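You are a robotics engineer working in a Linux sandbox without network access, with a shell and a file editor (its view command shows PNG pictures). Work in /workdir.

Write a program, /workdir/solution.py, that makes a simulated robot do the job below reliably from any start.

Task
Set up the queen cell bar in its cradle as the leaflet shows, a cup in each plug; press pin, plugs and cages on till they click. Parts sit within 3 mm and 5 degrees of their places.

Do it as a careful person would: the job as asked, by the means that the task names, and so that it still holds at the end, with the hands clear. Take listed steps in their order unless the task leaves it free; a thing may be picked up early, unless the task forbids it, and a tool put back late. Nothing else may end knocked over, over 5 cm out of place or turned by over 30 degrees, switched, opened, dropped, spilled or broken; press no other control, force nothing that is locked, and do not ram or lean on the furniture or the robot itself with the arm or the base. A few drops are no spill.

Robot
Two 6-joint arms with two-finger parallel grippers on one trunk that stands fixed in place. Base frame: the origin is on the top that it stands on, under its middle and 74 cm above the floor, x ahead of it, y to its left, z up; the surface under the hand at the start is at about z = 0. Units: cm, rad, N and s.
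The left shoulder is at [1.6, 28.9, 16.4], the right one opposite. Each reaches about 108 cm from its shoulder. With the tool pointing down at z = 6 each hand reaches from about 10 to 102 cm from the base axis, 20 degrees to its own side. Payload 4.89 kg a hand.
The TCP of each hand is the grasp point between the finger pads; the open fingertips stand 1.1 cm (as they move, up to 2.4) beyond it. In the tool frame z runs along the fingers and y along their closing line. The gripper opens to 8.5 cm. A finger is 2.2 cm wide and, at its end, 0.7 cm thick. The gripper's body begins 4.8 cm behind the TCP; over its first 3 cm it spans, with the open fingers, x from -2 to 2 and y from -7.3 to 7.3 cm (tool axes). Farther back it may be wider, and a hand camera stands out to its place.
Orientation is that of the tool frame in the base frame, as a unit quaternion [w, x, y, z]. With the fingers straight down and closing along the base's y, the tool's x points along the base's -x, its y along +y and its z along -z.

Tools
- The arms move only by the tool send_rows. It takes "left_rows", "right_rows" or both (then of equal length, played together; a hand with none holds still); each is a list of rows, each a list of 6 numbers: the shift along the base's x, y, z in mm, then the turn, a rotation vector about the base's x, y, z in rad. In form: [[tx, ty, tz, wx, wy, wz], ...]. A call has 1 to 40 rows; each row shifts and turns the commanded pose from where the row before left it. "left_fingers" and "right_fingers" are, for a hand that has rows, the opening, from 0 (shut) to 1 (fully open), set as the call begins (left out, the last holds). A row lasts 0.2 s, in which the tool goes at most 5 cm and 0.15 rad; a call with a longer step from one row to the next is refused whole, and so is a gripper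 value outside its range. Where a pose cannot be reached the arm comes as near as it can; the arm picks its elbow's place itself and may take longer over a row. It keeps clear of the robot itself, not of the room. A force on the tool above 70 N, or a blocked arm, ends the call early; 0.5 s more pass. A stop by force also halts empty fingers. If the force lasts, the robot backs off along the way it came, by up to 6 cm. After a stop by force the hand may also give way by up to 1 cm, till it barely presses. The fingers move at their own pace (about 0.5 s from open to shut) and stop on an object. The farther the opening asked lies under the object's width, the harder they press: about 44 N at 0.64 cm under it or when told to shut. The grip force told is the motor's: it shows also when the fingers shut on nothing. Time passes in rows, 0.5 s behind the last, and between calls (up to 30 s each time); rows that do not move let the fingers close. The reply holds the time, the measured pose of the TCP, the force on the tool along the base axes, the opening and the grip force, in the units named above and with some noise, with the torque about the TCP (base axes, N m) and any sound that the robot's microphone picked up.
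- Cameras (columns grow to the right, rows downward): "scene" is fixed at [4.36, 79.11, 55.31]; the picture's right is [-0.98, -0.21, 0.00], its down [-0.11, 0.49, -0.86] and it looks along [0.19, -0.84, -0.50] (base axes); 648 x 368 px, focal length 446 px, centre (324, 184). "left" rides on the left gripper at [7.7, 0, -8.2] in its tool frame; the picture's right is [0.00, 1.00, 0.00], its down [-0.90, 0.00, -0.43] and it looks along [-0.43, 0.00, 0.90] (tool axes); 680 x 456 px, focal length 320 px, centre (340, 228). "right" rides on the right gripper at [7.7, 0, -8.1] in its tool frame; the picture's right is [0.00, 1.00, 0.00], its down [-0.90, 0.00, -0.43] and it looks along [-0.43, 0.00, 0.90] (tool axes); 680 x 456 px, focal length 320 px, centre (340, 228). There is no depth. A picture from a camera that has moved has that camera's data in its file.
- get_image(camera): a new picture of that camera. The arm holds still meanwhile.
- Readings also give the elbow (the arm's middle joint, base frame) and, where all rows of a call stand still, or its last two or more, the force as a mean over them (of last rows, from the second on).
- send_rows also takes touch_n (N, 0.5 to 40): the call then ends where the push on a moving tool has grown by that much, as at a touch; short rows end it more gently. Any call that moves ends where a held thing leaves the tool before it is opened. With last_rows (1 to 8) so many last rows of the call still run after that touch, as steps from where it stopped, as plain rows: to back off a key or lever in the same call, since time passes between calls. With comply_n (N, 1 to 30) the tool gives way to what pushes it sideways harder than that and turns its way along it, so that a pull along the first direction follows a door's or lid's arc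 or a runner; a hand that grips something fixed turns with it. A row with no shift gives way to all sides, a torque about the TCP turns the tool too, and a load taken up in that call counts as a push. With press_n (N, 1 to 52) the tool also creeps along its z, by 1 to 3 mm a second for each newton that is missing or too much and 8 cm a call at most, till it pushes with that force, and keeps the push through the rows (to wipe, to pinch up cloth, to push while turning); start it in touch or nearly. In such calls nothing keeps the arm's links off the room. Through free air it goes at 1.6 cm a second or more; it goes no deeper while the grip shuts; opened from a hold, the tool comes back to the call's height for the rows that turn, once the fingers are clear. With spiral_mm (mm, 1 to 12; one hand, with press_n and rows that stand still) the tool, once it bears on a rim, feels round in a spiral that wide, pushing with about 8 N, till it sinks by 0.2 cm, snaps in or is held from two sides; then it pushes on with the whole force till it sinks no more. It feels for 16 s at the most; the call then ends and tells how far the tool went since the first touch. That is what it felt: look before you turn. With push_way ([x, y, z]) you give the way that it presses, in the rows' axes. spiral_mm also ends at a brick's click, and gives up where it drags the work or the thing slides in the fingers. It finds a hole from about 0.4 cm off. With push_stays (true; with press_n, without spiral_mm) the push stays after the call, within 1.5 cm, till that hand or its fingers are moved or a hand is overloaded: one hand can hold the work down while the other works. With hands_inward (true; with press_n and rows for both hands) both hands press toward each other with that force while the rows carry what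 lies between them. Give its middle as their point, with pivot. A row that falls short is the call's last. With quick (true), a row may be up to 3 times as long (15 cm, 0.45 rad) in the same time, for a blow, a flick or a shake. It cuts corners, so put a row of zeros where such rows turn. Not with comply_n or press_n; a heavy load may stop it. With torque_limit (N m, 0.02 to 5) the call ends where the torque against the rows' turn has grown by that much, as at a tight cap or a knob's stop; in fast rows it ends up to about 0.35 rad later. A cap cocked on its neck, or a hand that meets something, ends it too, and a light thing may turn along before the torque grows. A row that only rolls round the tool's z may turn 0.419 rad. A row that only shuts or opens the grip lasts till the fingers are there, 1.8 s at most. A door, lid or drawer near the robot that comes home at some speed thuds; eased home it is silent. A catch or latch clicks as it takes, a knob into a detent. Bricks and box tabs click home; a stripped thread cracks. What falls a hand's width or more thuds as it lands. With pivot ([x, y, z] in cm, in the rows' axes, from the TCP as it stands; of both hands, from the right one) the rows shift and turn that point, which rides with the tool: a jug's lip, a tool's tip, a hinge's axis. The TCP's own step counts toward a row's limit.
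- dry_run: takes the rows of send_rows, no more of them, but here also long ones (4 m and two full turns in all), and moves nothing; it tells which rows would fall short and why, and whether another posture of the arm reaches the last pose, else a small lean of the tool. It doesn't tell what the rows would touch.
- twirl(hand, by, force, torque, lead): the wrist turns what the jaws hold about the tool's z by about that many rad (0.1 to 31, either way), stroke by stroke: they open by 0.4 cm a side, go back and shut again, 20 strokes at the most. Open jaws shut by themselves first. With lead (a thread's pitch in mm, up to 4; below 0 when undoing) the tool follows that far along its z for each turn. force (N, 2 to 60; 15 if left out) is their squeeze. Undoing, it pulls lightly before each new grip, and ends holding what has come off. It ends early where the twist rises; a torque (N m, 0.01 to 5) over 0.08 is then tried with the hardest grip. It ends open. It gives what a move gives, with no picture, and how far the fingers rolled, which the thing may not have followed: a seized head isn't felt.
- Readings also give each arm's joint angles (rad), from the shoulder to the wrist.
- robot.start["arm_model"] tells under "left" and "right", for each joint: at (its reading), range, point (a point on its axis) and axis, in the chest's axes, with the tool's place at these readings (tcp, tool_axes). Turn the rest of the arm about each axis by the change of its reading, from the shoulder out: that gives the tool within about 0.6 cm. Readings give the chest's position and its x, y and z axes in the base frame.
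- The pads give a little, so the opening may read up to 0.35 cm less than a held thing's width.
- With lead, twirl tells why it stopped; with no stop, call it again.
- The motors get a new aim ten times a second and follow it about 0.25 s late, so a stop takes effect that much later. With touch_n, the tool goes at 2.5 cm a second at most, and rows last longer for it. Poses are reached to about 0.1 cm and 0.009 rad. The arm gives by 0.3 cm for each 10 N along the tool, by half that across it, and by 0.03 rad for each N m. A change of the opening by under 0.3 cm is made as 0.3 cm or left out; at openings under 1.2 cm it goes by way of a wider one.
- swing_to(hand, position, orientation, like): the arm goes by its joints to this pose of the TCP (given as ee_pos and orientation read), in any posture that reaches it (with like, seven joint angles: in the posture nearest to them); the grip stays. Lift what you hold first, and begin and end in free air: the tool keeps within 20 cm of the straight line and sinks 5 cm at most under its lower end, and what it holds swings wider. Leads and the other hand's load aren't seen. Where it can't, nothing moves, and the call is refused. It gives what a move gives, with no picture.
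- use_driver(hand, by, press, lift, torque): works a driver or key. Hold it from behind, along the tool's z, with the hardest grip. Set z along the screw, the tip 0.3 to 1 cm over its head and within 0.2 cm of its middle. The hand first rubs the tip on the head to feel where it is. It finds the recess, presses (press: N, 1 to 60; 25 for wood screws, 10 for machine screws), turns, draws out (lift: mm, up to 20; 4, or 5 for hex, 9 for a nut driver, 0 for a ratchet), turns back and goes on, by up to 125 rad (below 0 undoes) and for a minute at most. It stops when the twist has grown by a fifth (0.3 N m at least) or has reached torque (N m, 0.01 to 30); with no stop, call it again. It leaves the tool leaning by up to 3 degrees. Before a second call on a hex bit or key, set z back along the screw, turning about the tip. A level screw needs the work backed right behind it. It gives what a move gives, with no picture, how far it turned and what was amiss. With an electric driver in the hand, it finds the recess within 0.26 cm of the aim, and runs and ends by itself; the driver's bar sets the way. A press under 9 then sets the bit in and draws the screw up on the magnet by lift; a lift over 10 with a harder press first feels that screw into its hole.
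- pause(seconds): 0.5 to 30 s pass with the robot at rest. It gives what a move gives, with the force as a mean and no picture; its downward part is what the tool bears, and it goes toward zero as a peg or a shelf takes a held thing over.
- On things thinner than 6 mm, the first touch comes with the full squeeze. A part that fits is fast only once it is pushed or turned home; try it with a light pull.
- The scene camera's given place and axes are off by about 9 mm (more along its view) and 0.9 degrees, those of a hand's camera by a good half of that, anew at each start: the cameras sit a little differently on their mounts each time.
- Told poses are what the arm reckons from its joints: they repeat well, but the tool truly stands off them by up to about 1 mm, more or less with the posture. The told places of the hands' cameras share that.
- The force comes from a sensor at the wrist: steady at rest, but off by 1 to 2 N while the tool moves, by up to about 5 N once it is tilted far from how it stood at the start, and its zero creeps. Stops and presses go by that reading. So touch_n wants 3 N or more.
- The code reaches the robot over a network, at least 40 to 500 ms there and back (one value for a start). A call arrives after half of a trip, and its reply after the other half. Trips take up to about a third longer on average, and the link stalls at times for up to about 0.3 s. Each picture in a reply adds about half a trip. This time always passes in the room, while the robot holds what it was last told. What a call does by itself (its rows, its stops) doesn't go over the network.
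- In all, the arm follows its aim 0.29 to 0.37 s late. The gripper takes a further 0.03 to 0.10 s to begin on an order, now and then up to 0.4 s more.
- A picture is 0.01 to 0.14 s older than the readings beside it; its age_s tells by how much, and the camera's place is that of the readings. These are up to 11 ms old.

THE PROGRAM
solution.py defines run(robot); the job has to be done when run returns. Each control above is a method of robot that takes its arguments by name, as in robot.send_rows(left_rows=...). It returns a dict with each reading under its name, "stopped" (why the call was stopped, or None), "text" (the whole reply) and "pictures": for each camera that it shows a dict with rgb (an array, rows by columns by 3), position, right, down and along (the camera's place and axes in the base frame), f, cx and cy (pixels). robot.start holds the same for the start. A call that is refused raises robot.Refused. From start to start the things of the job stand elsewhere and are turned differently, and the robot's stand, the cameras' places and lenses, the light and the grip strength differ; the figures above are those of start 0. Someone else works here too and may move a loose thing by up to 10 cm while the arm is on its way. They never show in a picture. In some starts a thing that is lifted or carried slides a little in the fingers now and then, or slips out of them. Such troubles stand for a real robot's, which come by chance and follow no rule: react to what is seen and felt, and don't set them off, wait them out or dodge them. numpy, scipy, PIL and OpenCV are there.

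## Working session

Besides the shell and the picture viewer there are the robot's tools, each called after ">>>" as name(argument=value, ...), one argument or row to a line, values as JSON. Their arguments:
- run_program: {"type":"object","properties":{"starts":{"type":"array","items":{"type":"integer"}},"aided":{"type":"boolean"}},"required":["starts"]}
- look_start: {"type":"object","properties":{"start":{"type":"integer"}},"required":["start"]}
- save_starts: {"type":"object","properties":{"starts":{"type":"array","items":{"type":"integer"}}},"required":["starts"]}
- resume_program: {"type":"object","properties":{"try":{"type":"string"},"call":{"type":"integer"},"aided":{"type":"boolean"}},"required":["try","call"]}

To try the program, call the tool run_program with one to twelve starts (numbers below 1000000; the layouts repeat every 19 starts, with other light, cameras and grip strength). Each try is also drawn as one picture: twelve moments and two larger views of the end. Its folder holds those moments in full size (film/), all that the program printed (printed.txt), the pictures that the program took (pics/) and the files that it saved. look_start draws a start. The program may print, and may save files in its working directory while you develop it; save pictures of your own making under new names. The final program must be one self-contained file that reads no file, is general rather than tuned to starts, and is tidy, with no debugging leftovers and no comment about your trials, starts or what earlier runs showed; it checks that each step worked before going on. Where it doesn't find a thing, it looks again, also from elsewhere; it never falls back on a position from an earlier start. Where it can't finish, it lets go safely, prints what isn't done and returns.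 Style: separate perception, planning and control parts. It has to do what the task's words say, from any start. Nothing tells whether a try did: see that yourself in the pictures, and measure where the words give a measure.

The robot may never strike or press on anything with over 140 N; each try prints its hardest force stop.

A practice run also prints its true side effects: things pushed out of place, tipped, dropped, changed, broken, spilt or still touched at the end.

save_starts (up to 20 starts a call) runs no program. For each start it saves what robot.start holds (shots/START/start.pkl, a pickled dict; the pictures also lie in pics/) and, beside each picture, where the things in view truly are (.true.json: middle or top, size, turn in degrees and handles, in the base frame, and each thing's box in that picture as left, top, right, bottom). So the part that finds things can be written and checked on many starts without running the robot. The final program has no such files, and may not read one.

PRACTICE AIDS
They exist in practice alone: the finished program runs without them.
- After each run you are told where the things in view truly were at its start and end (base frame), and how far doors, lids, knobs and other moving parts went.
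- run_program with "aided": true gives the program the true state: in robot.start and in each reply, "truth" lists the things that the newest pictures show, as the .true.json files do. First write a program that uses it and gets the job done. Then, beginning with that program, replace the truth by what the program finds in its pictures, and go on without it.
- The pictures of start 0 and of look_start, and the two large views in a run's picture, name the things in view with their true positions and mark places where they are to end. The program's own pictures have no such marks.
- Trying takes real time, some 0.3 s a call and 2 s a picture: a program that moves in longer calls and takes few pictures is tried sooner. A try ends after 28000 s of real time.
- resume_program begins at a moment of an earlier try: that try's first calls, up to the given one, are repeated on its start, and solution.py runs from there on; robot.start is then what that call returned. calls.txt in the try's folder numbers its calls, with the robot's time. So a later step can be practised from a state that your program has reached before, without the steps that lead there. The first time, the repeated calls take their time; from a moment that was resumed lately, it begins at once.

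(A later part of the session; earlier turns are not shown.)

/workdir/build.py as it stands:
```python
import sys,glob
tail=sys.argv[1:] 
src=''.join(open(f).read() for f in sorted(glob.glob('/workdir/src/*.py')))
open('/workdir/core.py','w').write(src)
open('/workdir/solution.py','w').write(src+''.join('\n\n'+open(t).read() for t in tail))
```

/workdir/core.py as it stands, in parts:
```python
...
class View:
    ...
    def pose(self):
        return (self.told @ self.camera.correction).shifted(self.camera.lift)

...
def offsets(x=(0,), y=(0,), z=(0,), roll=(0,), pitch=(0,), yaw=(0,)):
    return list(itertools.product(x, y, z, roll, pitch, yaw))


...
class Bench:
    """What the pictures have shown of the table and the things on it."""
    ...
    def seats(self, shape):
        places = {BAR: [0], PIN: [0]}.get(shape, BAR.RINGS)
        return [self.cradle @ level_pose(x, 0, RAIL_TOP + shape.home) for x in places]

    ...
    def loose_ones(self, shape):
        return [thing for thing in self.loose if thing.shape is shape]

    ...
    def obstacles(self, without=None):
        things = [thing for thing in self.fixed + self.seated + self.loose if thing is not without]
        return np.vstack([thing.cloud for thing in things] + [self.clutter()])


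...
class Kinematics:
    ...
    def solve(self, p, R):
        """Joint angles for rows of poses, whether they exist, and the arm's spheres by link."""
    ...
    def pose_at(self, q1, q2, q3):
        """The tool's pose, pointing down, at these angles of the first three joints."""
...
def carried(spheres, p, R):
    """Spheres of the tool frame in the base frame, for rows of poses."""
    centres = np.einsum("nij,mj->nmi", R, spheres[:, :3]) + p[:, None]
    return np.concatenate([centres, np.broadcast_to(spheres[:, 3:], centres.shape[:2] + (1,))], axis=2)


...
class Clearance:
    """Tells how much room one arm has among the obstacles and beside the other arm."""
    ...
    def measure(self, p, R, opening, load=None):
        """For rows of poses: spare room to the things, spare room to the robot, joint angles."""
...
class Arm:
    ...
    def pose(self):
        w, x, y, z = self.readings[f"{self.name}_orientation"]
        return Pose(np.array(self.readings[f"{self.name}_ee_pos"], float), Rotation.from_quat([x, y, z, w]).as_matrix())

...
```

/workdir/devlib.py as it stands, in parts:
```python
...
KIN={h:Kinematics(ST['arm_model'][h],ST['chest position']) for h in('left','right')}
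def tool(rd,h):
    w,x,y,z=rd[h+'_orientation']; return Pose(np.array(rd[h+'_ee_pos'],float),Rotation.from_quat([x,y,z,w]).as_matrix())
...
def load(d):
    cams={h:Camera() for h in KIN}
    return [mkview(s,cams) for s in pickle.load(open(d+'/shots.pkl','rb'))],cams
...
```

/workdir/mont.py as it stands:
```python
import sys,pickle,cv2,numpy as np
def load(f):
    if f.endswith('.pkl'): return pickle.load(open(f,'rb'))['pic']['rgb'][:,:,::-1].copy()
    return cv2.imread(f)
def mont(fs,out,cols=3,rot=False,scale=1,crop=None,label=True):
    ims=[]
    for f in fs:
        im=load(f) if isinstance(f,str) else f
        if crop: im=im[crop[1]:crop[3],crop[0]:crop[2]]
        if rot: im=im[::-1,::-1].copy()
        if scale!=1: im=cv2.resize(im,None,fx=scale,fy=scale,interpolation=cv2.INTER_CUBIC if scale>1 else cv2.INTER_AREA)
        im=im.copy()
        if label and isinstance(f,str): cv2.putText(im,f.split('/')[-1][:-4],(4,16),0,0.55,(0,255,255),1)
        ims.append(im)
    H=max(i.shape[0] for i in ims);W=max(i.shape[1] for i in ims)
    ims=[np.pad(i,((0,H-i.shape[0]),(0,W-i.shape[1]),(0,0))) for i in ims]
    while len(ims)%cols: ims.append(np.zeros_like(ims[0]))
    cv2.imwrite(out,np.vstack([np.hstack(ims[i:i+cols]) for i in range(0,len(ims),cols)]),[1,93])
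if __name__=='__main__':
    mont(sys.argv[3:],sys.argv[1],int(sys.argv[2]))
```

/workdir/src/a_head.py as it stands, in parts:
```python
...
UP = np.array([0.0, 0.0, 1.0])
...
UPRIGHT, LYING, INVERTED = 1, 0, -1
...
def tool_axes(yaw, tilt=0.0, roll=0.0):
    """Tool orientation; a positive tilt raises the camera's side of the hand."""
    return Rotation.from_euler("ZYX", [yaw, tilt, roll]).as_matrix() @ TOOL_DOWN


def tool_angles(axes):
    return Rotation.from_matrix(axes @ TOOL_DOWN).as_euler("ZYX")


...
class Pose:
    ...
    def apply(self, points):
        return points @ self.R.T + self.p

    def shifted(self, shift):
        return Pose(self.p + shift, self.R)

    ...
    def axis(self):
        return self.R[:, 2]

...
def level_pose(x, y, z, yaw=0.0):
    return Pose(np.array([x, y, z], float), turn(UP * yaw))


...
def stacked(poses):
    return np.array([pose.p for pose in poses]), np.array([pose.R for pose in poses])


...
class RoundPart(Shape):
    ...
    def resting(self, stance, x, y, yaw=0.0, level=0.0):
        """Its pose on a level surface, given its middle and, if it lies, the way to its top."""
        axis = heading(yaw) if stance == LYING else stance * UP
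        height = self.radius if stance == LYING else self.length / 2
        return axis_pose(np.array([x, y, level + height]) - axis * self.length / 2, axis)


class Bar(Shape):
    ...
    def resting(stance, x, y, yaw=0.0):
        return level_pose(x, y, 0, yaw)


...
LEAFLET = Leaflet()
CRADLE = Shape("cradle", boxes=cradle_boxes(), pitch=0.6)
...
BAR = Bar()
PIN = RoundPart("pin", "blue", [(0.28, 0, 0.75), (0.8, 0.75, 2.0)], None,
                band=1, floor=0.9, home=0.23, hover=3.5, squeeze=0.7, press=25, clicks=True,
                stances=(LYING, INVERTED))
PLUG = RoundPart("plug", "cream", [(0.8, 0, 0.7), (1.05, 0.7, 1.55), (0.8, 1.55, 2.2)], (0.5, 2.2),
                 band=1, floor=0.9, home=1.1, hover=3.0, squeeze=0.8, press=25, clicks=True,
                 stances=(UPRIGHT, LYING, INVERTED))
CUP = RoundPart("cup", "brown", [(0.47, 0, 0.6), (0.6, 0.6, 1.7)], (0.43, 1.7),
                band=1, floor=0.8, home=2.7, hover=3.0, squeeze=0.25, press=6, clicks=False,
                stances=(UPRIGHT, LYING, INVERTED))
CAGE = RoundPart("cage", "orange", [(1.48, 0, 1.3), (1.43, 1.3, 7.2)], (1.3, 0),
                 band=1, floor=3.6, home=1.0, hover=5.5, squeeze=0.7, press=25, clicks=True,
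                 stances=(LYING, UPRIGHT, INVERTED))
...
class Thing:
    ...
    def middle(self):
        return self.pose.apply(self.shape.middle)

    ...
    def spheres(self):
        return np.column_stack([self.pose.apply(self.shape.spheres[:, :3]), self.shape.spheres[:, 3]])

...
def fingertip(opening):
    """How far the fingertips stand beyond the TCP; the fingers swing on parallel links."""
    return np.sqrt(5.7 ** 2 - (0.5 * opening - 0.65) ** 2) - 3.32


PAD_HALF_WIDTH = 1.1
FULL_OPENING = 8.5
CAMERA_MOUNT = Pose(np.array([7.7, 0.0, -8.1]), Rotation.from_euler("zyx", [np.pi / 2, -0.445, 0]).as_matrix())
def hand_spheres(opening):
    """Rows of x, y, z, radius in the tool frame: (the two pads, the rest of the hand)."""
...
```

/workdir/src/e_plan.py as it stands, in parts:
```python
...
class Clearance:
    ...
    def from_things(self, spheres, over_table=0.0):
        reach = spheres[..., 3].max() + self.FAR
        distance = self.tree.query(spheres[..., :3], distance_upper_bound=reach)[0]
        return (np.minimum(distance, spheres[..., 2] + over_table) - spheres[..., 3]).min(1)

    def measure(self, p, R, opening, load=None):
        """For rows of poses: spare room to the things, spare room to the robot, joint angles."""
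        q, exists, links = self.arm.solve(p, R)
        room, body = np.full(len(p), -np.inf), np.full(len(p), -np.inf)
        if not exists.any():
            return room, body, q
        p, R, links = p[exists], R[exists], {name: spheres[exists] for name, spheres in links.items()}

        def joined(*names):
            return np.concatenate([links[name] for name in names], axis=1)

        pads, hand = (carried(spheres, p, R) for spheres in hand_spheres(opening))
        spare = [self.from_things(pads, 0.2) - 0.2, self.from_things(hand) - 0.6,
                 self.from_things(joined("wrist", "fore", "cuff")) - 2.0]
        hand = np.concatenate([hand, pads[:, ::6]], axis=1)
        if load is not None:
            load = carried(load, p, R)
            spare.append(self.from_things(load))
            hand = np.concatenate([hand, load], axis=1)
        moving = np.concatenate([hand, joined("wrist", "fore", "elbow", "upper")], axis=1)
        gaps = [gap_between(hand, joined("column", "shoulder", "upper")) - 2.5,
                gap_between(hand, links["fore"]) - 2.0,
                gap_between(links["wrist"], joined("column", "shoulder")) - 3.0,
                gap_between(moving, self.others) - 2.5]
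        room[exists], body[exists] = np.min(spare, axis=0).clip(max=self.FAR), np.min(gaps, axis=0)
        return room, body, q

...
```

View /workdir/v/m.jpg

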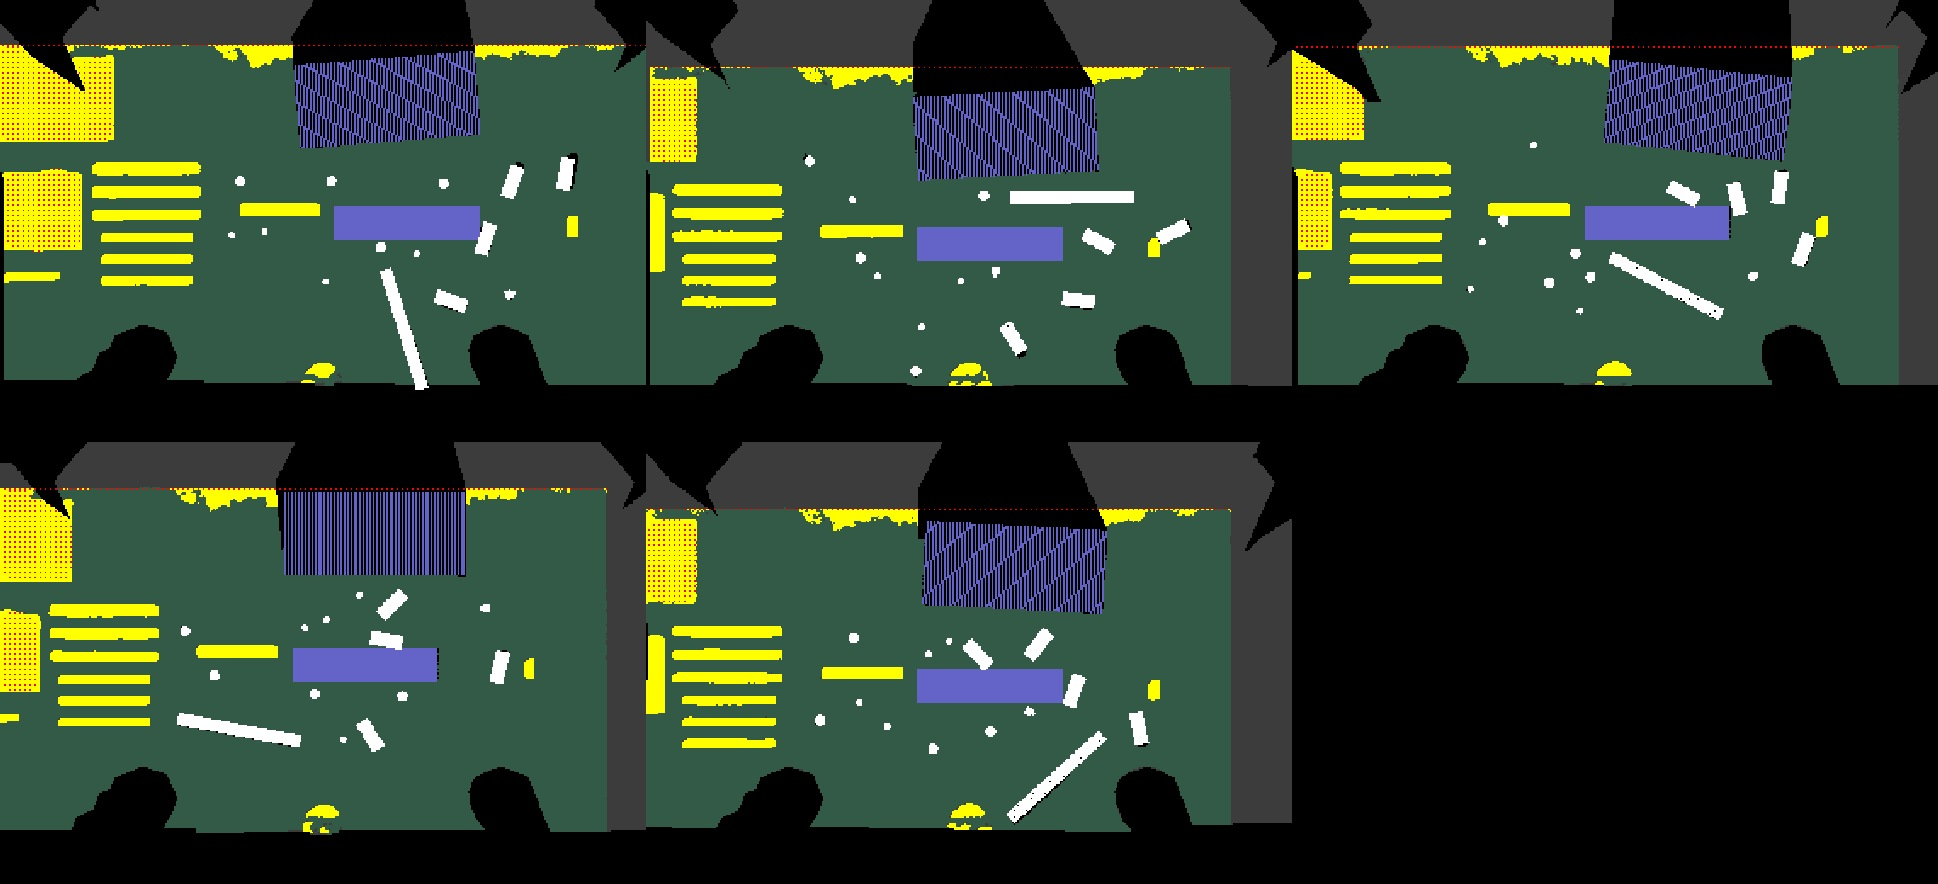

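```bash
cd /workdir && cat > src/f_grasp.py <<'E'


@dataclass(eq=False)
class Grip:
    """How the hand holds a thing: the tool's pose in the thing's frame."""

    tool: Pose
    width: float
    merit: float = 0.0


def grip_at(tip, axes, width, merit):
    return Grip(Pose(np.asarray(tip, float) - fingertip(width) * axes[:, 2], axes), width, merit)


def side_grip(part, slant, stances, lowest, shallow):
    """The grip, at a slant from the part's axis, in which the pads cover most of its band; or None.

    The pads stay over the part's z = lowest, and shallow cm over the table in each of the stances.
    """
    axes = tool_axes(0, slant)
    tips = np.array(offsets(x=np.arange(-1.5, 1.5, 0.05), z=np.arange(-1, part.length + 1, 0.05)))[:, :3]
    pad = tips[:, None] + [x * axes[:, 0] - z * axes[:, 2] for x in (-PAD_HALF_WIDTH, PAD_HALF_WIDTH) for z in (0, 3)]
    over_table = {UPRIGHT: pad[..., 2], INVERTED: part.length - pad[..., 2],
                  LYING: part.radius + (1 if slant >= 0 else -1) * pad[..., 0]}
    allowed = np.all([over_table[stance].min(1) >= shallow for stance in stances], axis=0) & (pad[..., 2].min(1) >= lowest)
    tips = tips[allowed]
    if not len(tips):
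        return None
    band = (np.arange(*part.band, 0.05)[:, None] * UP - tips[:, None]) @ axes
    depth = np.minimum(PAD_HALF_WIDTH - np.abs(band[..., 0]), np.minimum(-band[..., 2], 3 + band[..., 2]))
    covered = 0.05 * (depth / 0.35).clip(0, 1).sum(1)
    off_middle = np.linalg.norm(tips - 0.8 * axes[:, 2] - max(lowest + 1.4, part.length / 2) * UP, axis=1)
    best = (covered.clip(max=1.8) - 0.02 * off_middle).argmax()
    if covered[best] < 0.18:
        return None
    return grip_at(tips[best], axes, part.width, 0.7 * np.log(min(covered[best], 1.5)))


@functools.cache
def grips_for(shape, stances, to_seat):
    """The grips in which a thing can be taken from, and set down in, the given stances."""
    if shape is BAR:
        return [grip_at((x, 0, BAR.floor + PAD_HALF_WIDTH * abs(np.sin(tilt))), tool_axes(0, tilt), BAR.width,
                        -0.08 * abs(x) - 1.5 * abs(tilt))
                for x in (0, 3.5, -3.5, 6.5, -6.5, 9.5, -9.5) for tilt in (0, 0.3, -0.3, 0.6, -0.6)]
    grips = []
    for degrees, shallow in itertools.product([*range(-165, 181, 15), 55, 70], (0.15, 1.15)):
        slant = np.radians(degrees)
        leans = [{UPRIGHT: abs(degrees), LYING: abs(90 - abs(degrees)), INVERTED: 180 - abs(degrees)}[stance]
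                 for stance in stances + (UPRIGHT,) * to_seat]
        if max(leans) <= 75 and (shallow < 1 or shape is CAGE and LYING in stances):
            grip = side_grip(shape, slant, stances, shape.floor if to_seat else -np.inf, shallow)
            if grip:
                grip.merit -= 0.3 * np.sum(np.radians(leans) ** 2) + 0.3 * (degrees < 0) * to_seat + 0.3 * (shallow > 1)
                grips.append(grip)
    if set(stances) == {LYING} and not to_seat:
        for side, height in itertools.product((1, -1), (0.15, shape.radius - 0.3)):
            axes = np.column_stack([(0, side, 0), (0, 0, side), (1, 0, 0)])
            grips.append(grip_at((shape.radius - height, 0, shape.length / 2), axes, shape.length, -1.0 - height / 3))
    return grips


def stand_off(tool, distance):
    """Back from a grasp, on a line from which the camera sees between the fingers."""
    return tool.shifted(distance * (-tool.axis if tool.R[2, 0] > 0 else UP))


def viewpoint(point, distance, yaw, tilt):
    """The tool pose at which the camera looks at a point from this distance, clear of the fingers."""
    axes = tool_axes(yaw, tilt)
    return Pose(point - axes @ CAMERA_MOUNT.apply(np.array([0, -2, distance])), axes)


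@dataclass(eq=False)
class Stop:
    """One end of a transfer: the thing's pose, turned about its own axis as it suits the arm."""

    pose: Pose
    opening: float
    merit: float


@dataclass(eq=False)
class Transfer:
    arm: str
    thing: Thing
    grip: Grip
    pick: Stop
    place: Stop

    @property
    def merit(self):
        return self.grip.merit + self.pick.merit + self.place.merit


class Planner:
    """Chooses arm and grip so that a thing can be both taken and put where it belongs."""

    STAND_OFF = 6.0
    LEAST_ROOM = -0.25

    def __init__(self, models, resting_spheres, bench):
        self.models, self.resting_spheres, self.bench = models, resting_spheres, bench

    def clearance(self, arm, without=None, seat=None):
        """Room for one arm while the other rests.  What lies under a seat is left out: the grips keep over it."""
        points = self.bench.obstacles(without)
        if seat is not None:
            under = points[:, 2] < seat.pose.p[2] + seat.shape.floor
            points = points[~(under & (np.linalg.norm(points[:, :2] - seat.pose.p[:2], axis=1) < 3))]
        other = next(spheres for name, spheres in self.resting_spheres.items() if name != arm)
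        return Clearance(self.models[arm], other, points)

    def best_stop(self, clearance, shape, poses, grip):
        """Of some poses of a thing, the one at which the hand has most room to hold it, come and go; or None."""
        best = None
        for slack, cost in ((1.3, 0.0), (0.6, 0.25)):
            opening = min(grip.width + slack, FULL_OPENING)
            tools = [pose @ grip.tool for pose in poses]
            room, body, q = clearance.measure(*stacked(tools), opening)
            usable = np.flatnonzero((room > self.LEAST_ROOM) & (body > 0))
            if not len(usable):
                continue
            ways = [[stand_off(tools[i], d) for d in (1.5, 3.5, self.STAND_OFF)]
                    + [tools[i].shifted(z * UP) for z in (2, self.STAND_OFF)] for i in usable]
            rooms, bodies, _ = clearance.measure(*stacked(sum(ways, [])), opening)
            room = np.minimum(room[usable], rooms.reshape(len(usable), -1).min(1))
            body = np.minimum(body[usable], bodies.reshape(len(usable), -1).min(1))
            merit = (room.clip(max=1.0) + 5 * room.clip(max=0.1) + 0.15 * body.clip(max=3) - cost
                     - 0.03 * q[usable, 5] ** 2 - 0.3 * np.cos(q[usable, 4]) ** 2)
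            merit[(room < self.LEAST_ROOM) | (body < 0)] = -np.inf
            i = merit.argmax()
            if merit[i] > (best.merit if best else -np.inf):
                best = Stop(poses[usable[i]], opening, merit[i])
            if best and room[i] > 0.7:
                break
        return best

    @staticmethod
    def spun(shape, pose):
        """The poses in which a thing looks as it does in this one."""
        count = 24 if shape is not BAR and abs(pose.axis[2]) > 0.5 else 2
        return [pose @ level_pose(0, 0, 0, 2 * np.pi * i / count) for i in range(count)]

    def transfers(self, thing, targets, to_seat):
        """All feasible ways to bring a thing to one of the target poses, the best first."""
        shape = thing.shape
        stances = (thing.stance,) if to_seat else (thing.stance, round(targets[0].axis[2]))
        places = [pose for target in targets for pose in self.spun(shape, target)]
        found = []
        for arm in self.models:
            at_pick = self.clearance(arm, thing)
            at_place = self.clearance(arm, thing, Thing(shape, targets[0])) if to_seat else at_pick
            for grip in sorted(grips_for(shape, stances, to_seat), key=lambda grip: -grip.merit):
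                if any(other.arm == arm and other.merit > grip.merit + 3.6 for other in found):
                    break
                pick = self.best_stop(at_pick, shape, self.spun(shape, thing.pose), grip)
                place = pick and self.best_stop(at_place, shape, places, grip)
                if place:
                    found.append(Transfer(arm, thing, grip, pick, place))
        return sorted(found, key=lambda transfer: -transfer.merit)

    def free_spots(self, shape, stance, without=None):
        """Resting poses in the open, on the near side of the bench, the roomiest first."""
        points = self.bench.obstacles(without)
        tree = cKDTree(np.vstack([points[:, :2], *(model.base[:2] for model in self.models.values())]))
        spots = np.array(offsets(x=np.arange(16, 52, 2.0), y=np.arange(-36, 37, 2.0)))[:, :2]
        yaws = [0.0] if shape is not BAR and stance != LYING else np.arange(8) * np.pi / 4
        outlines = np.array([shape.resting(stance, 0, 0, yaw).apply(shape.spheres[:, :3])[:, :2] for yaw in yaws])
        room = tree.query(spots[:, None, None] + outlines)[0].min(2)
        merit = room.clip(max=8) - 0.04 * np.abs(spots - (30, 0)).sum(1)[:, None]
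        poses = []
        while len(poses) < 3 * len(yaws) and merit.max() > 2:
            i = merit.max(1).argmax()
            poses += [shape.resting(stance, *spots[i], yaw) for yaw, spare in zip(yaws, room[i]) if spare > 3]
            merit[np.linalg.norm(spots - spots[i], axis=1) < 12] = 0
        return poses

    def relocation(self, thing, seat):
        """A move to the open table, after which the thing can go to its seat; or None."""
        shape = thing.shape
        for stance in [s for s in shape.stances if s != INVERTED and abs(s - thing.stance) < 2]:
            self.bench.loose.remove(thing)
            onward = [(ways[0].merit, pose) for pose in self.free_spots(shape, stance)
                      if (ways := self.transfers(Thing(shape, pose), [seat], True))]
            self.bench.loose.append(thing)
            best = max((merit for merit, _ in onward), default=0)
            for margin in (0.5, 2.0):
                targets = [pose for merit, pose in onward if merit > best - margin]
                if targets and (ways := self.transfers(thing, targets, False)):
                    return ways[0]
        return None
E
python build.py; cat > t4.py <<'E'
from devlib import *
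SH={s.name:s for s in (BAR,PIN,PLUG,CUP,CAGE,CRADLE)}; SH['leaflet']=LEAFLET
def bench(st):
    c,T,bare,cov=pickle.load(open(f'v/bench{st}.pkl','rb'))
    b=Bench(c,Thing(LEAFLET,T[1][1])); b.loose=[Thing(SH[n],p) for n,p in T[2:]]; b.bare,b.covered=bare,cov; return b
def desc(w):
    a=np.degrees(tool_angles((w.pick.pose@w.grip.tool).R)).round(); p=np.degrees(tool_angles((w.place.pose@w.grip.tool).R)).round()
    return f'{w.arm:5} m={w.merit:.2f} g={w.grip.merit:.2f} w={w.grip.width} pick {a[:2]} {w.pick.merit:.2f} o={w.pick.opening:.1f} place {p[:2]} {w.place.merit:.2f} o={w.place.opening:.1f}'
if __name__=='__main__':
  for s,stn in ((PIN,0),(PLUG,1),(PLUG,0),(CUP,1),(CUP,0),(CAGE,0),(CAGE,1)):
    t=time.time(); G=grips_for(s,(stn,),True); print(s.name,stn,round(time.time()-t,2))
    for g in sorted(G,key=lambda g:-g.merit)[:5]: print('   ',np.degrees(tool_angles(g.tool.R))[1].round(),(g.tool.apply(UP*fingertip(g.width))),round(g.merit,2))
  for st in (1,3,4,7,10):
    b=bench(st); P=Planner(KIN,{h:k.spheres(k.pose_at(1,-.3,1.1),8.5) for h,k in KIN.items()},b); print('START',st)
    for s in (BAR,PIN,PLUG,CUP,CAGE):
        for seat in b.seats(s):
            th=b.loose_ones(s)[0]; t=time.time(); W=P.transfers(th,[seat],True)
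            if W: print(s.name,th.middle[:2].round(),desc(W[0]),round(time.time()-t,1))
            else:
                w=P.relocation(th,seat); print(s.name,th.middle[:2].round(),'RELOC',w and (desc(w),w.place.pose.p),round(time.time()-t,1))
            b.loose.remove(th); b.seated.append(Thing(s,seat))
E
python t4.py
```

```text
pin 0 0.04
    75.0 [-0.35  0.    2.  ] -0.92
    15.0 [0.45 0.   1.2 ] -1.06
    -75.0 [0.35 0.   2.  ] -1.22
    -15.0 [-0.45  0.    1.2 ] -1.36
    70.0 [-0.25  0.    1.95] -1.46
plug 1 0.05
    0.0 [0.  0.  0.9] -0.56
    15.0 [-0.85  0.    1.2 ] -0.75
    30.0 [-0.85  0.    1.45] -0.88
    -15.0 [0.85 0.   1.2 ] -1.05
    45.0 [-0.8  0.   1.7] -1.14
plug 0 0.04
    70.0 [-0.5   0.    1.95] -1.27
    75.0 [-0.5  0.   2. ] -1.29
    -75.0 [0.5 0.  2. ] -1.59
cup 1 0.05
    0.0 [0.  0.  0.8] -0.25
    15.0 [-0.85  0.    1.1 ] -0.39
    30.0 [-0.85  0.    1.35] -0.51
    -15.0 [0.85 0.   1.1 ] -0.69
    45.0 [-0.8  0.   1.6] -0.75
cup 0 0.03
    15.0 [0.65 0.   1.1 ] -1.6
    -15.0 [-0.65  0.    1.1 ] -1.9
cage 0 0.34
    45.0 [-0.55  0.    4.45] -0.09
    55.0 [-0.65  0.    4.55] -0.1
    30.0 [-0.35  0.    4.3 ] -0.13
    60.0 [-0.7  0.   4.6] -0.13
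    70.0 [-0.75  0.    4.75] -0.2
cage 1 0.28
    0.0 [0.  0.  4.2] 0.28
    15.0 [-0.2   0.    4.25] 0.24
    30.0 [-0.4  0.   4.3] 0.12
    -15.0 [0.2  0.   4.25] -0.06
    45.0 [-0.55  0.    4.45] -0.09
START 1
bar [ 12. -19.] left  m=3.07 g=-0.00 w=2.5 pick [17.  0.] 1.14 o=3.8 place [-90.   0.] 1.94 o=3.8 0.6
pin [ 21. -44.] RELOC None 4.9
plug [47. 19.] left  m=3.32 g=-0.56 w=2.1 pick [-15.   0.] 1.93 o=3.4 place [-60.   0.] 1.95 o=3.4 0.5
plug [47. -2.] left  m=3.32 g=-0.56 w=2.1 pick [-30.   0.] 1.93 o=3.4 place [-75.   0.] 1.95 o=3.4 0.5
plug [ 47. -28.] left  m=3.32 g=-0.56 w=2.1 pick [-45.   0.] 1.93 o=3.4 place [-75.   0.] 1.94 o=3.4 0.5
plug [ 32. -14.] right m=3.06 g=-0.56 w=2.1 pick [0. 0.] 1.68 o=3.4 place [60.  0.] 1.94 o=3.4 0.4
cup [34. 21.] left  m=3.48 g=-0.25 w=1.2 pick [-15.   0.] 1.78 o=2.5 place [-60.   0.] 1.95 o=2.5 0.4
cup [35. 14.] right m=3.48 g=-0.25 w=1.2 pick [45.  0.] 1.78 o=2.5 place [15.  0.] 1.95 o=2.5 0.4
cup [24. -1.] right m=3.48 g=-0.25 w=1.2 pick [45.  0.] 1.78 o=2.5 place [15.  0.] 1.95 o=2.5 0.3
cup [ 30. -22.] left  m=3.48 g=-0.25 w=1.2 pick [-60.   0.] 1.78 o=2.5 place [-45.   0.] 1.95 o=2.5 0.4
cage [ 49. -57.] right m=2.97 g=-0.25 w=2.86 pick [171. -15.] 1.29 o=4.2 place [-30.  75.] 1.93 o=4.2 0.5
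cage [ 19. -30.] right m=2.86 g=-0.13 w=2.86 pick [-109.  -30.] 1.07 o=4.2 place [45. 60.] 1.92 o=4.2 0.9
cage [ 47. -45.] right m=2.91 g=-0.20 w=2.86 pick [-19. -20.] 1.42 o=4.2 place [75. 70.] 1.69 o=4.2 0.3
cage [ 34. -38.] right m=-0.51 g=-2.08 w=2.86 pick [-18.  30.] -0.21 o=3.5 place [ -0. -60.] 1.78 o=4.2 0.2
START 3
bar [ 43. -24.] left  m=3.13 g=-0.00 w=2.5 pick [-90.   0.] 1.19 o=3.8 place [-90.   0.] 1.93 o=3.8 0.5
pin [26. -6.] RELOC None 4.7
plug [ 3. 12.] right m=2.66 g=-0.88 w=2.1 pick [30. 30.] 1.59 o=3.4 place [30. 30.] 1.95 o=3.4 0.4
plug [29. 26.] left  m=3.32 g=-0.56 w=2.1 pick [0. 0.] 1.93 o=3.4 place [-75.   0.] 1.94 o=3.4 0.4
plug [52. 37.] left  m=3.32 g=-0.56 w=2.1 pick [15.  0.] 1.93 o=3.4 place [-75.   0.] 1.94 o=3.4 0.3
plug [44. -4.] right m=3.32 g=-0.56 w=2.1 pick [30.  0.] 1.93 o=3.4 place [60.  0.] 1.95 o=3.4 0.4
cup [43. 27.] left  m=3.48 g=-0.25 w=1.2 pick [0. 0.] 1.78 o=2.5 place [-45.   0.] 1.95 o=2.5 0.5
cup [25. 21.] left  m=3.48 g=-0.25 w=1.2 pick [-15.   0.] 1.78 o=2.5 place [-45.   0.] 1.95 o=2.5 0.4
cup [24.  2.] left  m=3.48 g=-0.25 w=1.2 pick [-45.   0.] 1.78 o=2.5 place [-45.   0.] 1.95 o=2.5 0.4
cup [13. 11.] left  m=3.47 g=-0.25 w=1.2 pick [-15.   0.] 1.77 o=2.5 place [-45.   0.] 1.95 o=2.5 0.5
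cage [ 35. -48.] RELOC ('right m=3.79 g=0.28 w=2.86 pick [-64.   0.] 1.75 o=4.2 place [45. -0.] 1.76 o=4.2', array([22.546,  2.546,  1.48 ])) 17.9
cage [ 10. -11.] RELOC ('right m=3.47 g=-0.02 w=2.86 pick [32. -0.] 1.54 o=4.2 place [45. -0.] 1.95 o=4.2', array([22.546,  2.546,  1.48 ])) 14.0
cage [ 19. -26.] right m=2.94 g=-0.20 w=2.86 pick [-96. -20.] 1.24 o=4.2 place [75. 70.] 1.89 o=4.2 0.8
cage [ 33. -31.] left  m=2.98 g=-0.25 w=2.86 pick [-119.  -15.] 1.46 o=4.2 place [45. 75.] 1.77 o=4.2 0.8
START 4
bar [ 23. -12.] right m=3.12 g=-0.00 w=2.5 pick [62.  0.] 1.20 o=3.8 place [90.  0.] 1.91 o=3.8 0.3
pin [ 25. -33.] RELOC None 5.2
plug [38. 26.] left  m=2.64 g=-0.75 w=2.1 pick [ 0. 15.] 1.44 o=3.4 place [-45.  15.] 1.95 o=3.4 1.0
plug [23. 15.] left  m=3.32 g=-0.56 w=2.1 pick [-30.   0.] 1.93 o=3.4 place [-75.   0.] 1.94 o=3.4 0.3
plug [25.  6.] left  m=3.32 g=-0.56 w=2.1 pick [-45.   0.] 1.93 o=3.4 place [-75.   0.] 1.94 o=3.4 0.4
plug [30.  9.] left  m=3.32 g=-0.56 w=2.1 pick [-30.   0.] 1.93 o=3.4 place [-60.   0.] 1.95 o=3.4 0.3
cup [22. 34.] left  m=3.19 g=-0.51 w=1.2 pick [-30.  30.] 1.75 o=2.5 place [-45.  30.] 1.95 o=2.5 0.3
cup [33. 31.] left  m=3.48 g=-0.25 w=1.2 pick [0. 0.] 1.78 o=2.5 place [-45.   0.] 1.95 o=2.5 0.3
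cup [17.  8.] left  m=3.48 g=-0.25 w=1.2 pick [-45.   0.] 1.78 o=2.5 place [-45.   0.] 1.95 o=2.5 0.3
cup [56. 19.] left  m=3.48 g=-0.25 w=1.2 pick [-15.   0.] 1.78 o=2.5 place [-45.   0.] 1.95 o=2.5 0.4
cage [ 31. -44.] RELOC ('right m=3.57 g=-0.02 w=2.86 pick [-21.   0.] 1.64 o=4.2 place [45. -0.] 1.95 o=4.2', array([26.546,  2.546,  1.48 ])) 18.2
cage [ 46. -39.] right m=2.97 g=-0.20 w=2.86 pick [ -7. -20.] 1.42 o=4.2 place [60. 70.] 1.75 o=4.2 0.3
cage [ 43. -29.] right m=2.57 g=-0.43 w=2.86 pick [13. 30.] 1.29 o=4.2 place [ -0. -60.] 1.71 o=4.2 0.4
cage [ 44. -16.] right m=2.91 g=-0.20 w=2.86 pick [-118.  -20.] 1.18 o=4.2 place [60. 70.] 1.93 o=4.2 1.0
START 7
bar [22. 20.] right m=3.12 g=-0.00 w=2.5 pick [79.  0.] 1.20 o=3.8 place [90.  0.] 1.92 o=3.8 0.3
pin [ 51. -38.] RELOC None 5.0
plug [35. 25.] left  m=3.32 g=-0.56 w=2.1 pick [0. 0.] 1.93 o=3.4 place [-60.   0.] 1.95 o=3.4 0.4
plug [45. 32.] left  m=3.32 g=-0.56 w=2.1 pick [0. 0.] 1.93 o=3.4 place [-75.   0.] 1.94 o=3.4 0.5
plug [31.  2.] left  m=3.31 g=-0.56 w=2.1 pick [-15.   0.] 1.93 o=3.4 place [-75.   0.] 1.94 o=3.4 0.4
plug [ 30. -19.] right m=3.32 g=-0.56 w=2.1 pick [15.  0.] 1.93 o=3.4 place [60.  0.] 1.95 o=3.4 0.4
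cup [20. -5.] right m=3.48 g=-0.25 w=1.2 pick [45.  0.] 1.78 o=2.5 place [15.  0.] 1.95 o=2.5 0.3
cup [46.  4.] left  m=3.48 g=-0.25 w=1.2 pick [-30.   0.] 1.78 o=2.5 place [-45.   0.] 1.95 o=2.5 0.4
cup [48. -1.] right m=3.48 g=-0.25 w=1.2 pick [30.  0.] 1.78 o=2.5 place [30.  0.] 1.95 o=2.5 0.4
cup [54. -9.] left  m=3.48 g=-0.25 w=1.2 pick [-30.   0.] 1.78 o=2.5 place [-45.   0.] 1.95 o=2.5 0.4
cage [ 37. -42.] RELOC ('right m=3.80 g=0.28 w=2.86 pick [-13.  -0.] 1.76 o=4.2 place [45. -0.] 1.76 o=4.2', array([24.546,  2.546,  1.48 ])) 18.3
cage [ 21. -11.] left  m=2.78 g=-0.10 w=2.86 pick [-148.  -35.] 1.06 o=4.2 place [15. 55.] 1.83 o=4.2 0.6
cage [ 43. -15.] right m=0.85 g=-1.78 w=2.86 pick [-101.  -30.] 0.68 o=4.2 place [45. 60.] 1.94 o=4.2 0.8
cage [ 52. -16.] right m=3.08 g=-0.20 w=2.86 pick [-45. -20.] 1.35 o=4.2 place [60. 70.] 1.93 o=4.2 0.4
START 10
bar [ 11. -21.] left  m=3.05 g=-0.00 w=2.5 pick [-48.   0.] 1.12 o=3.8 place [-90.   0.] 1.93 o=3.8 0.2
pin [ 26. -15.] RELOC None 4.2
plug [24. 35.] left  m=2.91 g=-0.75 w=2.1 pick [-45.  15.] 1.71 o=3.4 place [-45.  15.] 1.95 o=3.4 0.5
plug [44. 27.] left  m=3.32 g=-0.56 w=2.1 pick [0. 0.] 1.93 o=3.4 place [-75.   0.] 1.94 o=3.4 0.5
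plug [18.  8.] left  m=3.32 g=-0.56 w=2.1 pick [-45.   0.] 1.93 o=3.4 place [-75.   0.] 1.94 o=3.4 0.3
plug [22. -5.] right m=3.32 g=-0.56 w=2.1 pick [45.  0.] 1.93 o=3.4 place [60.  0.] 1.95 o=3.4 0.4
cup [23. 19.] right m=3.48 g=-0.25 w=1.2 pick [60.  0.] 1.78 o=2.5 place [30.  0.] 1.95 o=2.5 0.3
cup [29. 26.] left  m=3.48 g=-0.25 w=1.2 pick [0. 0.] 1.78 o=2.5 place [-45.   0.] 1.95 o=2.5 0.3
cup [40.  9.] left  m=3.48 g=-0.25 w=1.2 pick [-30.   0.] 1.78 o=2.5 place [-45.   0.] 1.95 o=2.5 0.4
cup [43.  5.] right m=3.48 g=-0.25 w=1.2 pick [45.  0.] 1.78 o=2.5 place [45.  0.] 1.95 o=2.5 0.4
cage [ 23. -40.] right m=2.87 g=-0.13 w=2.86 pick [-168.  -30.] 1.06 o=4.2 place [45. 60.] 1.94 o=4.2 0.9
cage [ 31. -25.] left  m=-0.37 g=-1.78 w=2.86 pick [-20. -30.] -0.32 o=3.5 place [45. 60.] 1.73 o=4.2 0.4
cage [ 42. -16.] left  m=1.37 g=-0.55 w=2.86 pick [142.  15.] 1.22 o=4.2 place [-120.  -75.] 0.70 o=4.2 0.3
cage [40. -2.] left  m=2.96 g=-0.25 w=2.86 pick [-136.  -15.] 1.40 o=4.2 place [30. 75.] 1.82 o=4.2 0.6
```

```bash
cd /workdir && sed -i 's/self.from_things(pads, 0.2) - 0.2/self.from_things(pads, 1.1) - 0.2/' src/e_plan.py && python build.py && cat > t5.py <<'E'
from t4 import *
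for st in (1,3):
  b=bench(st); P=Planner(KIN,{h:k.spheres(k.pose_at(1,-.3,1.1),8.5) for h,k in KIN.items()},b)
  b.seated.append(Thing(BAR,b.seats(BAR)[0])); b.loose.remove(b.loose_ones(BAR)[0]); seat=b.seats(PIN)[0]
  C=P.clearance('right',None,Thing(PIN,seat))
  for deg in (60,65,70,75):
    g=side_grip(PIN,np.radians(deg),(0,),.9,.15)
    if not g: print(deg,None); continue
    T=[p@g.tool for p in P.spun(PIN,seat)]; p,R=stacked(T); q,ex,L=C.arm.solve(p,R)
    pads,hand=(carried(s,p,R) for s in hand_spheres(2.9))
    print(deg,g.merit); print(np.array([np.degrees([tool_angles(t.R)[0] for t in T]),ex,C.from_things(pads,1.1)-.2,C.from_things(hand)-.6,C.from_things(L['wrist'])-2,C.from_things(L['cuff'])-2,C.measure(p,R,2.9)[1]]).round(1).clip(-180,180))
E
python t5.py
```

```text
60 None
65 None
70 -0.9773473464604285
[[  90.   105.   120.   135.   150.   165.   180.  -165.  -150.  -135.  -120.  -105.   -90.   -75.   -60.   -45.   -30.   -15.    -0.    15.    30.    45.    60.
    75. ]
 [   1.     1.     1.     1.     1.     1.     0.     0.     0.     0.     0.     1.     1.     1.     1.     1.     1.     1.     1.     1.     1.     1.     1.
     1. ]
 [   0.4   -0.    -0.2   -0.3   -0.3   -0.2   -0.1   -0.2   -0.3   -0.3   -0.2   -0.     0.4   -0.    -0.2   -0.3   -0.3   -0.2   -0.1   -0.2   -0.3   -0.3   -0.2
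    -0. ]
 [  -1.    -0.4   -0.4   -0.3    0.1    0.7    1.5    0.7    0.1   -0.3   -0.4   -0.4   -1.    -0.4   -0.4   -0.3    0.1    0.7    1.5    0.7    0.1   -0.3   -0.4
    -0.4]
 [   1.4    1.7    4.7    4.7    1.4   -3.4   -4.7   -2.1   -0.9    4.7    2.2    1.7    1.4    1.7    4.7    2.2   -2.2   -5.    -5.9   -5.9   -4.    -0.6    2.8
     1.7]
 [  13.5   12.9   11.5    7.8   -0.9   -5.8   -7.2   -4.7   -3.5    5.7    9.8   11.7   12.7   13.3   13.6   13.8   13.9    1.8   -0.9   -1.9   -1.3    0.7   13.9
    13.8]
 [  -0.2   -2.6   -3.7   -0.5   -1.3   -1.1 -180.  -180.  -180.  -180.  -180.    -0.3    8.2   13.1   13.1   12.4   11.6   10.8    9.9    8.8    7.7    6.     4.1
     2.2]]
75 -0.39038464125448336
[[  90.   105.   120.   135.   150.   165.   180.  -165.  -150.  -135.  -120.  -105.   -90.   -75.   -60.   -45.   -30.   -15.    -0.    15.    30.    45.    60.
    75. ]
 [   1.     1.     1.     1.     1.     1.     0.     0.     0.     0.     0.     1.     1.     1.     1.     1.     1.     1.     1.     1.     1.     1.     1.
     1. ]
 [   0.3   -0.2   -0.3   -0.4   -0.4   -0.2   -0.1   -0.2   -0.4   -0.4   -0.3   -0.2    0.3   -0.2   -0.3   -0.4   -0.4   -0.2   -0.1   -0.2   -0.4   -0.4   -0.3
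    -0.2]
 [  -2.1   -1.    -0.7   -0.6   -0.2    0.5    1.4    0.5   -0.2   -0.6   -0.7   -1.    -2.1   -1.    -0.7   -0.7   -0.2    0.5    1.4    0.5   -0.2   -0.6   -0.7
    -1. ]
 [   0.     0.3    2.7    3.2   -0.6   -6.2   -6.1   -4.6   -2.5    2.4    0.7    0.3    0.     0.3    2.1    1.    -3.7   -6.    -5.9   -6.1   -5.6   -2.2    1.3
     0.3]
 [  11.8   11.4   10.5    7.    -2.7   -8.1   -9.    -7.2   -5.1    7.3    9.4   10.7   11.4   11.7   11.9   12.    12.1   -0.1   -3.    -4.    -3.4   -1.3    2.1
    12. ]
 [   0.    -2.6   -4.5   -1.3   -1.7   -2.9 -180.  -180.  -180.  -180.  -180.     0.7    9.2   13.2   13.1   12.5   11.7   10.8    9.9    8.8    7.4    5.6    3.9
     2. ]]
60 None
65 None
70 -0.9773473464604285
[[  90.   105.   120.   135.   150.   165.   180.  -165.  -150.  -135.  -120.  -105.   -90.   -75.   -60.   -45.   -30.   -15.    -0.    15.    30.    45.    60.
    75. ]
 [   1.     1.     1.     1.     1.     1.     1.     1.     0.     0.     0.     1.     1.     1.     1.     1.     1.     1.     1.     1.     1.     1.     1.
     1. ]
 [   0.4   -0.    -0.2   -0.3   -0.3   -0.2   -0.1   -0.2   -0.3   -0.3   -0.2   -0.     0.4   -0.    -0.2   -0.3   -0.3   -0.2   -0.1   -0.2   -0.3   -0.3   -0.2
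    -0. ]
 [  -1.    -0.4   -0.4   -0.3    0.1    0.7    1.5    0.7    0.1   -0.3   -0.4   -0.4   -1.    -0.4   -0.4   -0.3    0.1    0.7    0.5    0.5    0.1   -0.3   -0.4
    -0.4]
 [   1.4    1.7    4.7    4.7    4.7    1.4   -3.    -4.4   -5.    -3.    -2.9   -1.2    1.4    1.7    4.7   -1.6   -5.6   -6.    -5.6   -6.1   -6.1   -3.4   -0.1
     1.7]
 [  13.8   13.6   13.    11.8    8.4    0.    -2.8   -6.3   -7.4   -4.7   -4.    -1.     5.8   10.6   12.4   13.2   -1.    -4.9   -7.3   -8.    -7.3   -5.1   -1.7
     2.7]
 [   2.3    0.4   -2.2   -3.8   -2.6   -4.2   -3.9    0.9 -180.  -180.  -180.    -3.4    0.9    9.8   14.2   13.7   13.    12.3   11.4   10.5    9.4    7.9    5.9
     4.1]]
75 -0.39038464125448336
[[  90.   105.   120.   135.   150.   165.   180.  -165.  -150.  -135.  -120.  -105.   -90.   -75.   -60.   -45.   -30.   -15.    -0.    15.    30.    45.    60.
    75. ]
 [   1.     1.     1.     1.     1.     1.     1.     1.     0.     0.     0.     1.     1.     1.     1.     1.     1.     1.     1.     1.     1.     1.     1.
     1. ]
 [   0.3   -0.2   -0.3   -0.4   -0.4   -0.2   -0.1   -0.2   -0.4   -0.4   -0.3   -0.2    0.3   -0.2   -0.3   -0.4   -0.4   -0.2   -0.1   -0.2   -0.4   -0.4   -0.3
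    -0.2]
 [  -2.1   -1.    -0.7   -0.6   -0.2    0.5    1.4    0.5   -0.2   -0.6   -0.7   -1.    -2.1   -1.    -0.7   -0.6   -0.2    0.5   -0.5   -0.4   -0.2   -0.6   -0.7
    -1. ]
 [   0.     0.3    2.7    3.1    3.2   -1.2   -6.    -6.1   -6.4   -4.5   -4.5   -4.1    0.     0.3    2.1   -3.    -6.1   -6.    -6.2   -6.2   -6.1   -5.2   -1.8
     0.3]
 [  12.    11.9   11.5   10.7    7.6   -2.5   -5.7   -7.5   -9.    -7.1   -6.6   -3.8    4.8    9.8   11.2   11.7   -3.1   -7.    -8.7   -8.3   -8.7   -7.    -3.4
     1.1]
 [   2.1    0.2   -2.2   -4.4   -3.1   -5.    -4.6   -0.6 -180.  -180.  -180.    -3.1    1.    10.8   14.3   13.8   13.1   12.3   11.5   10.5    9.4    7.5    5.5
     3.7]]
```

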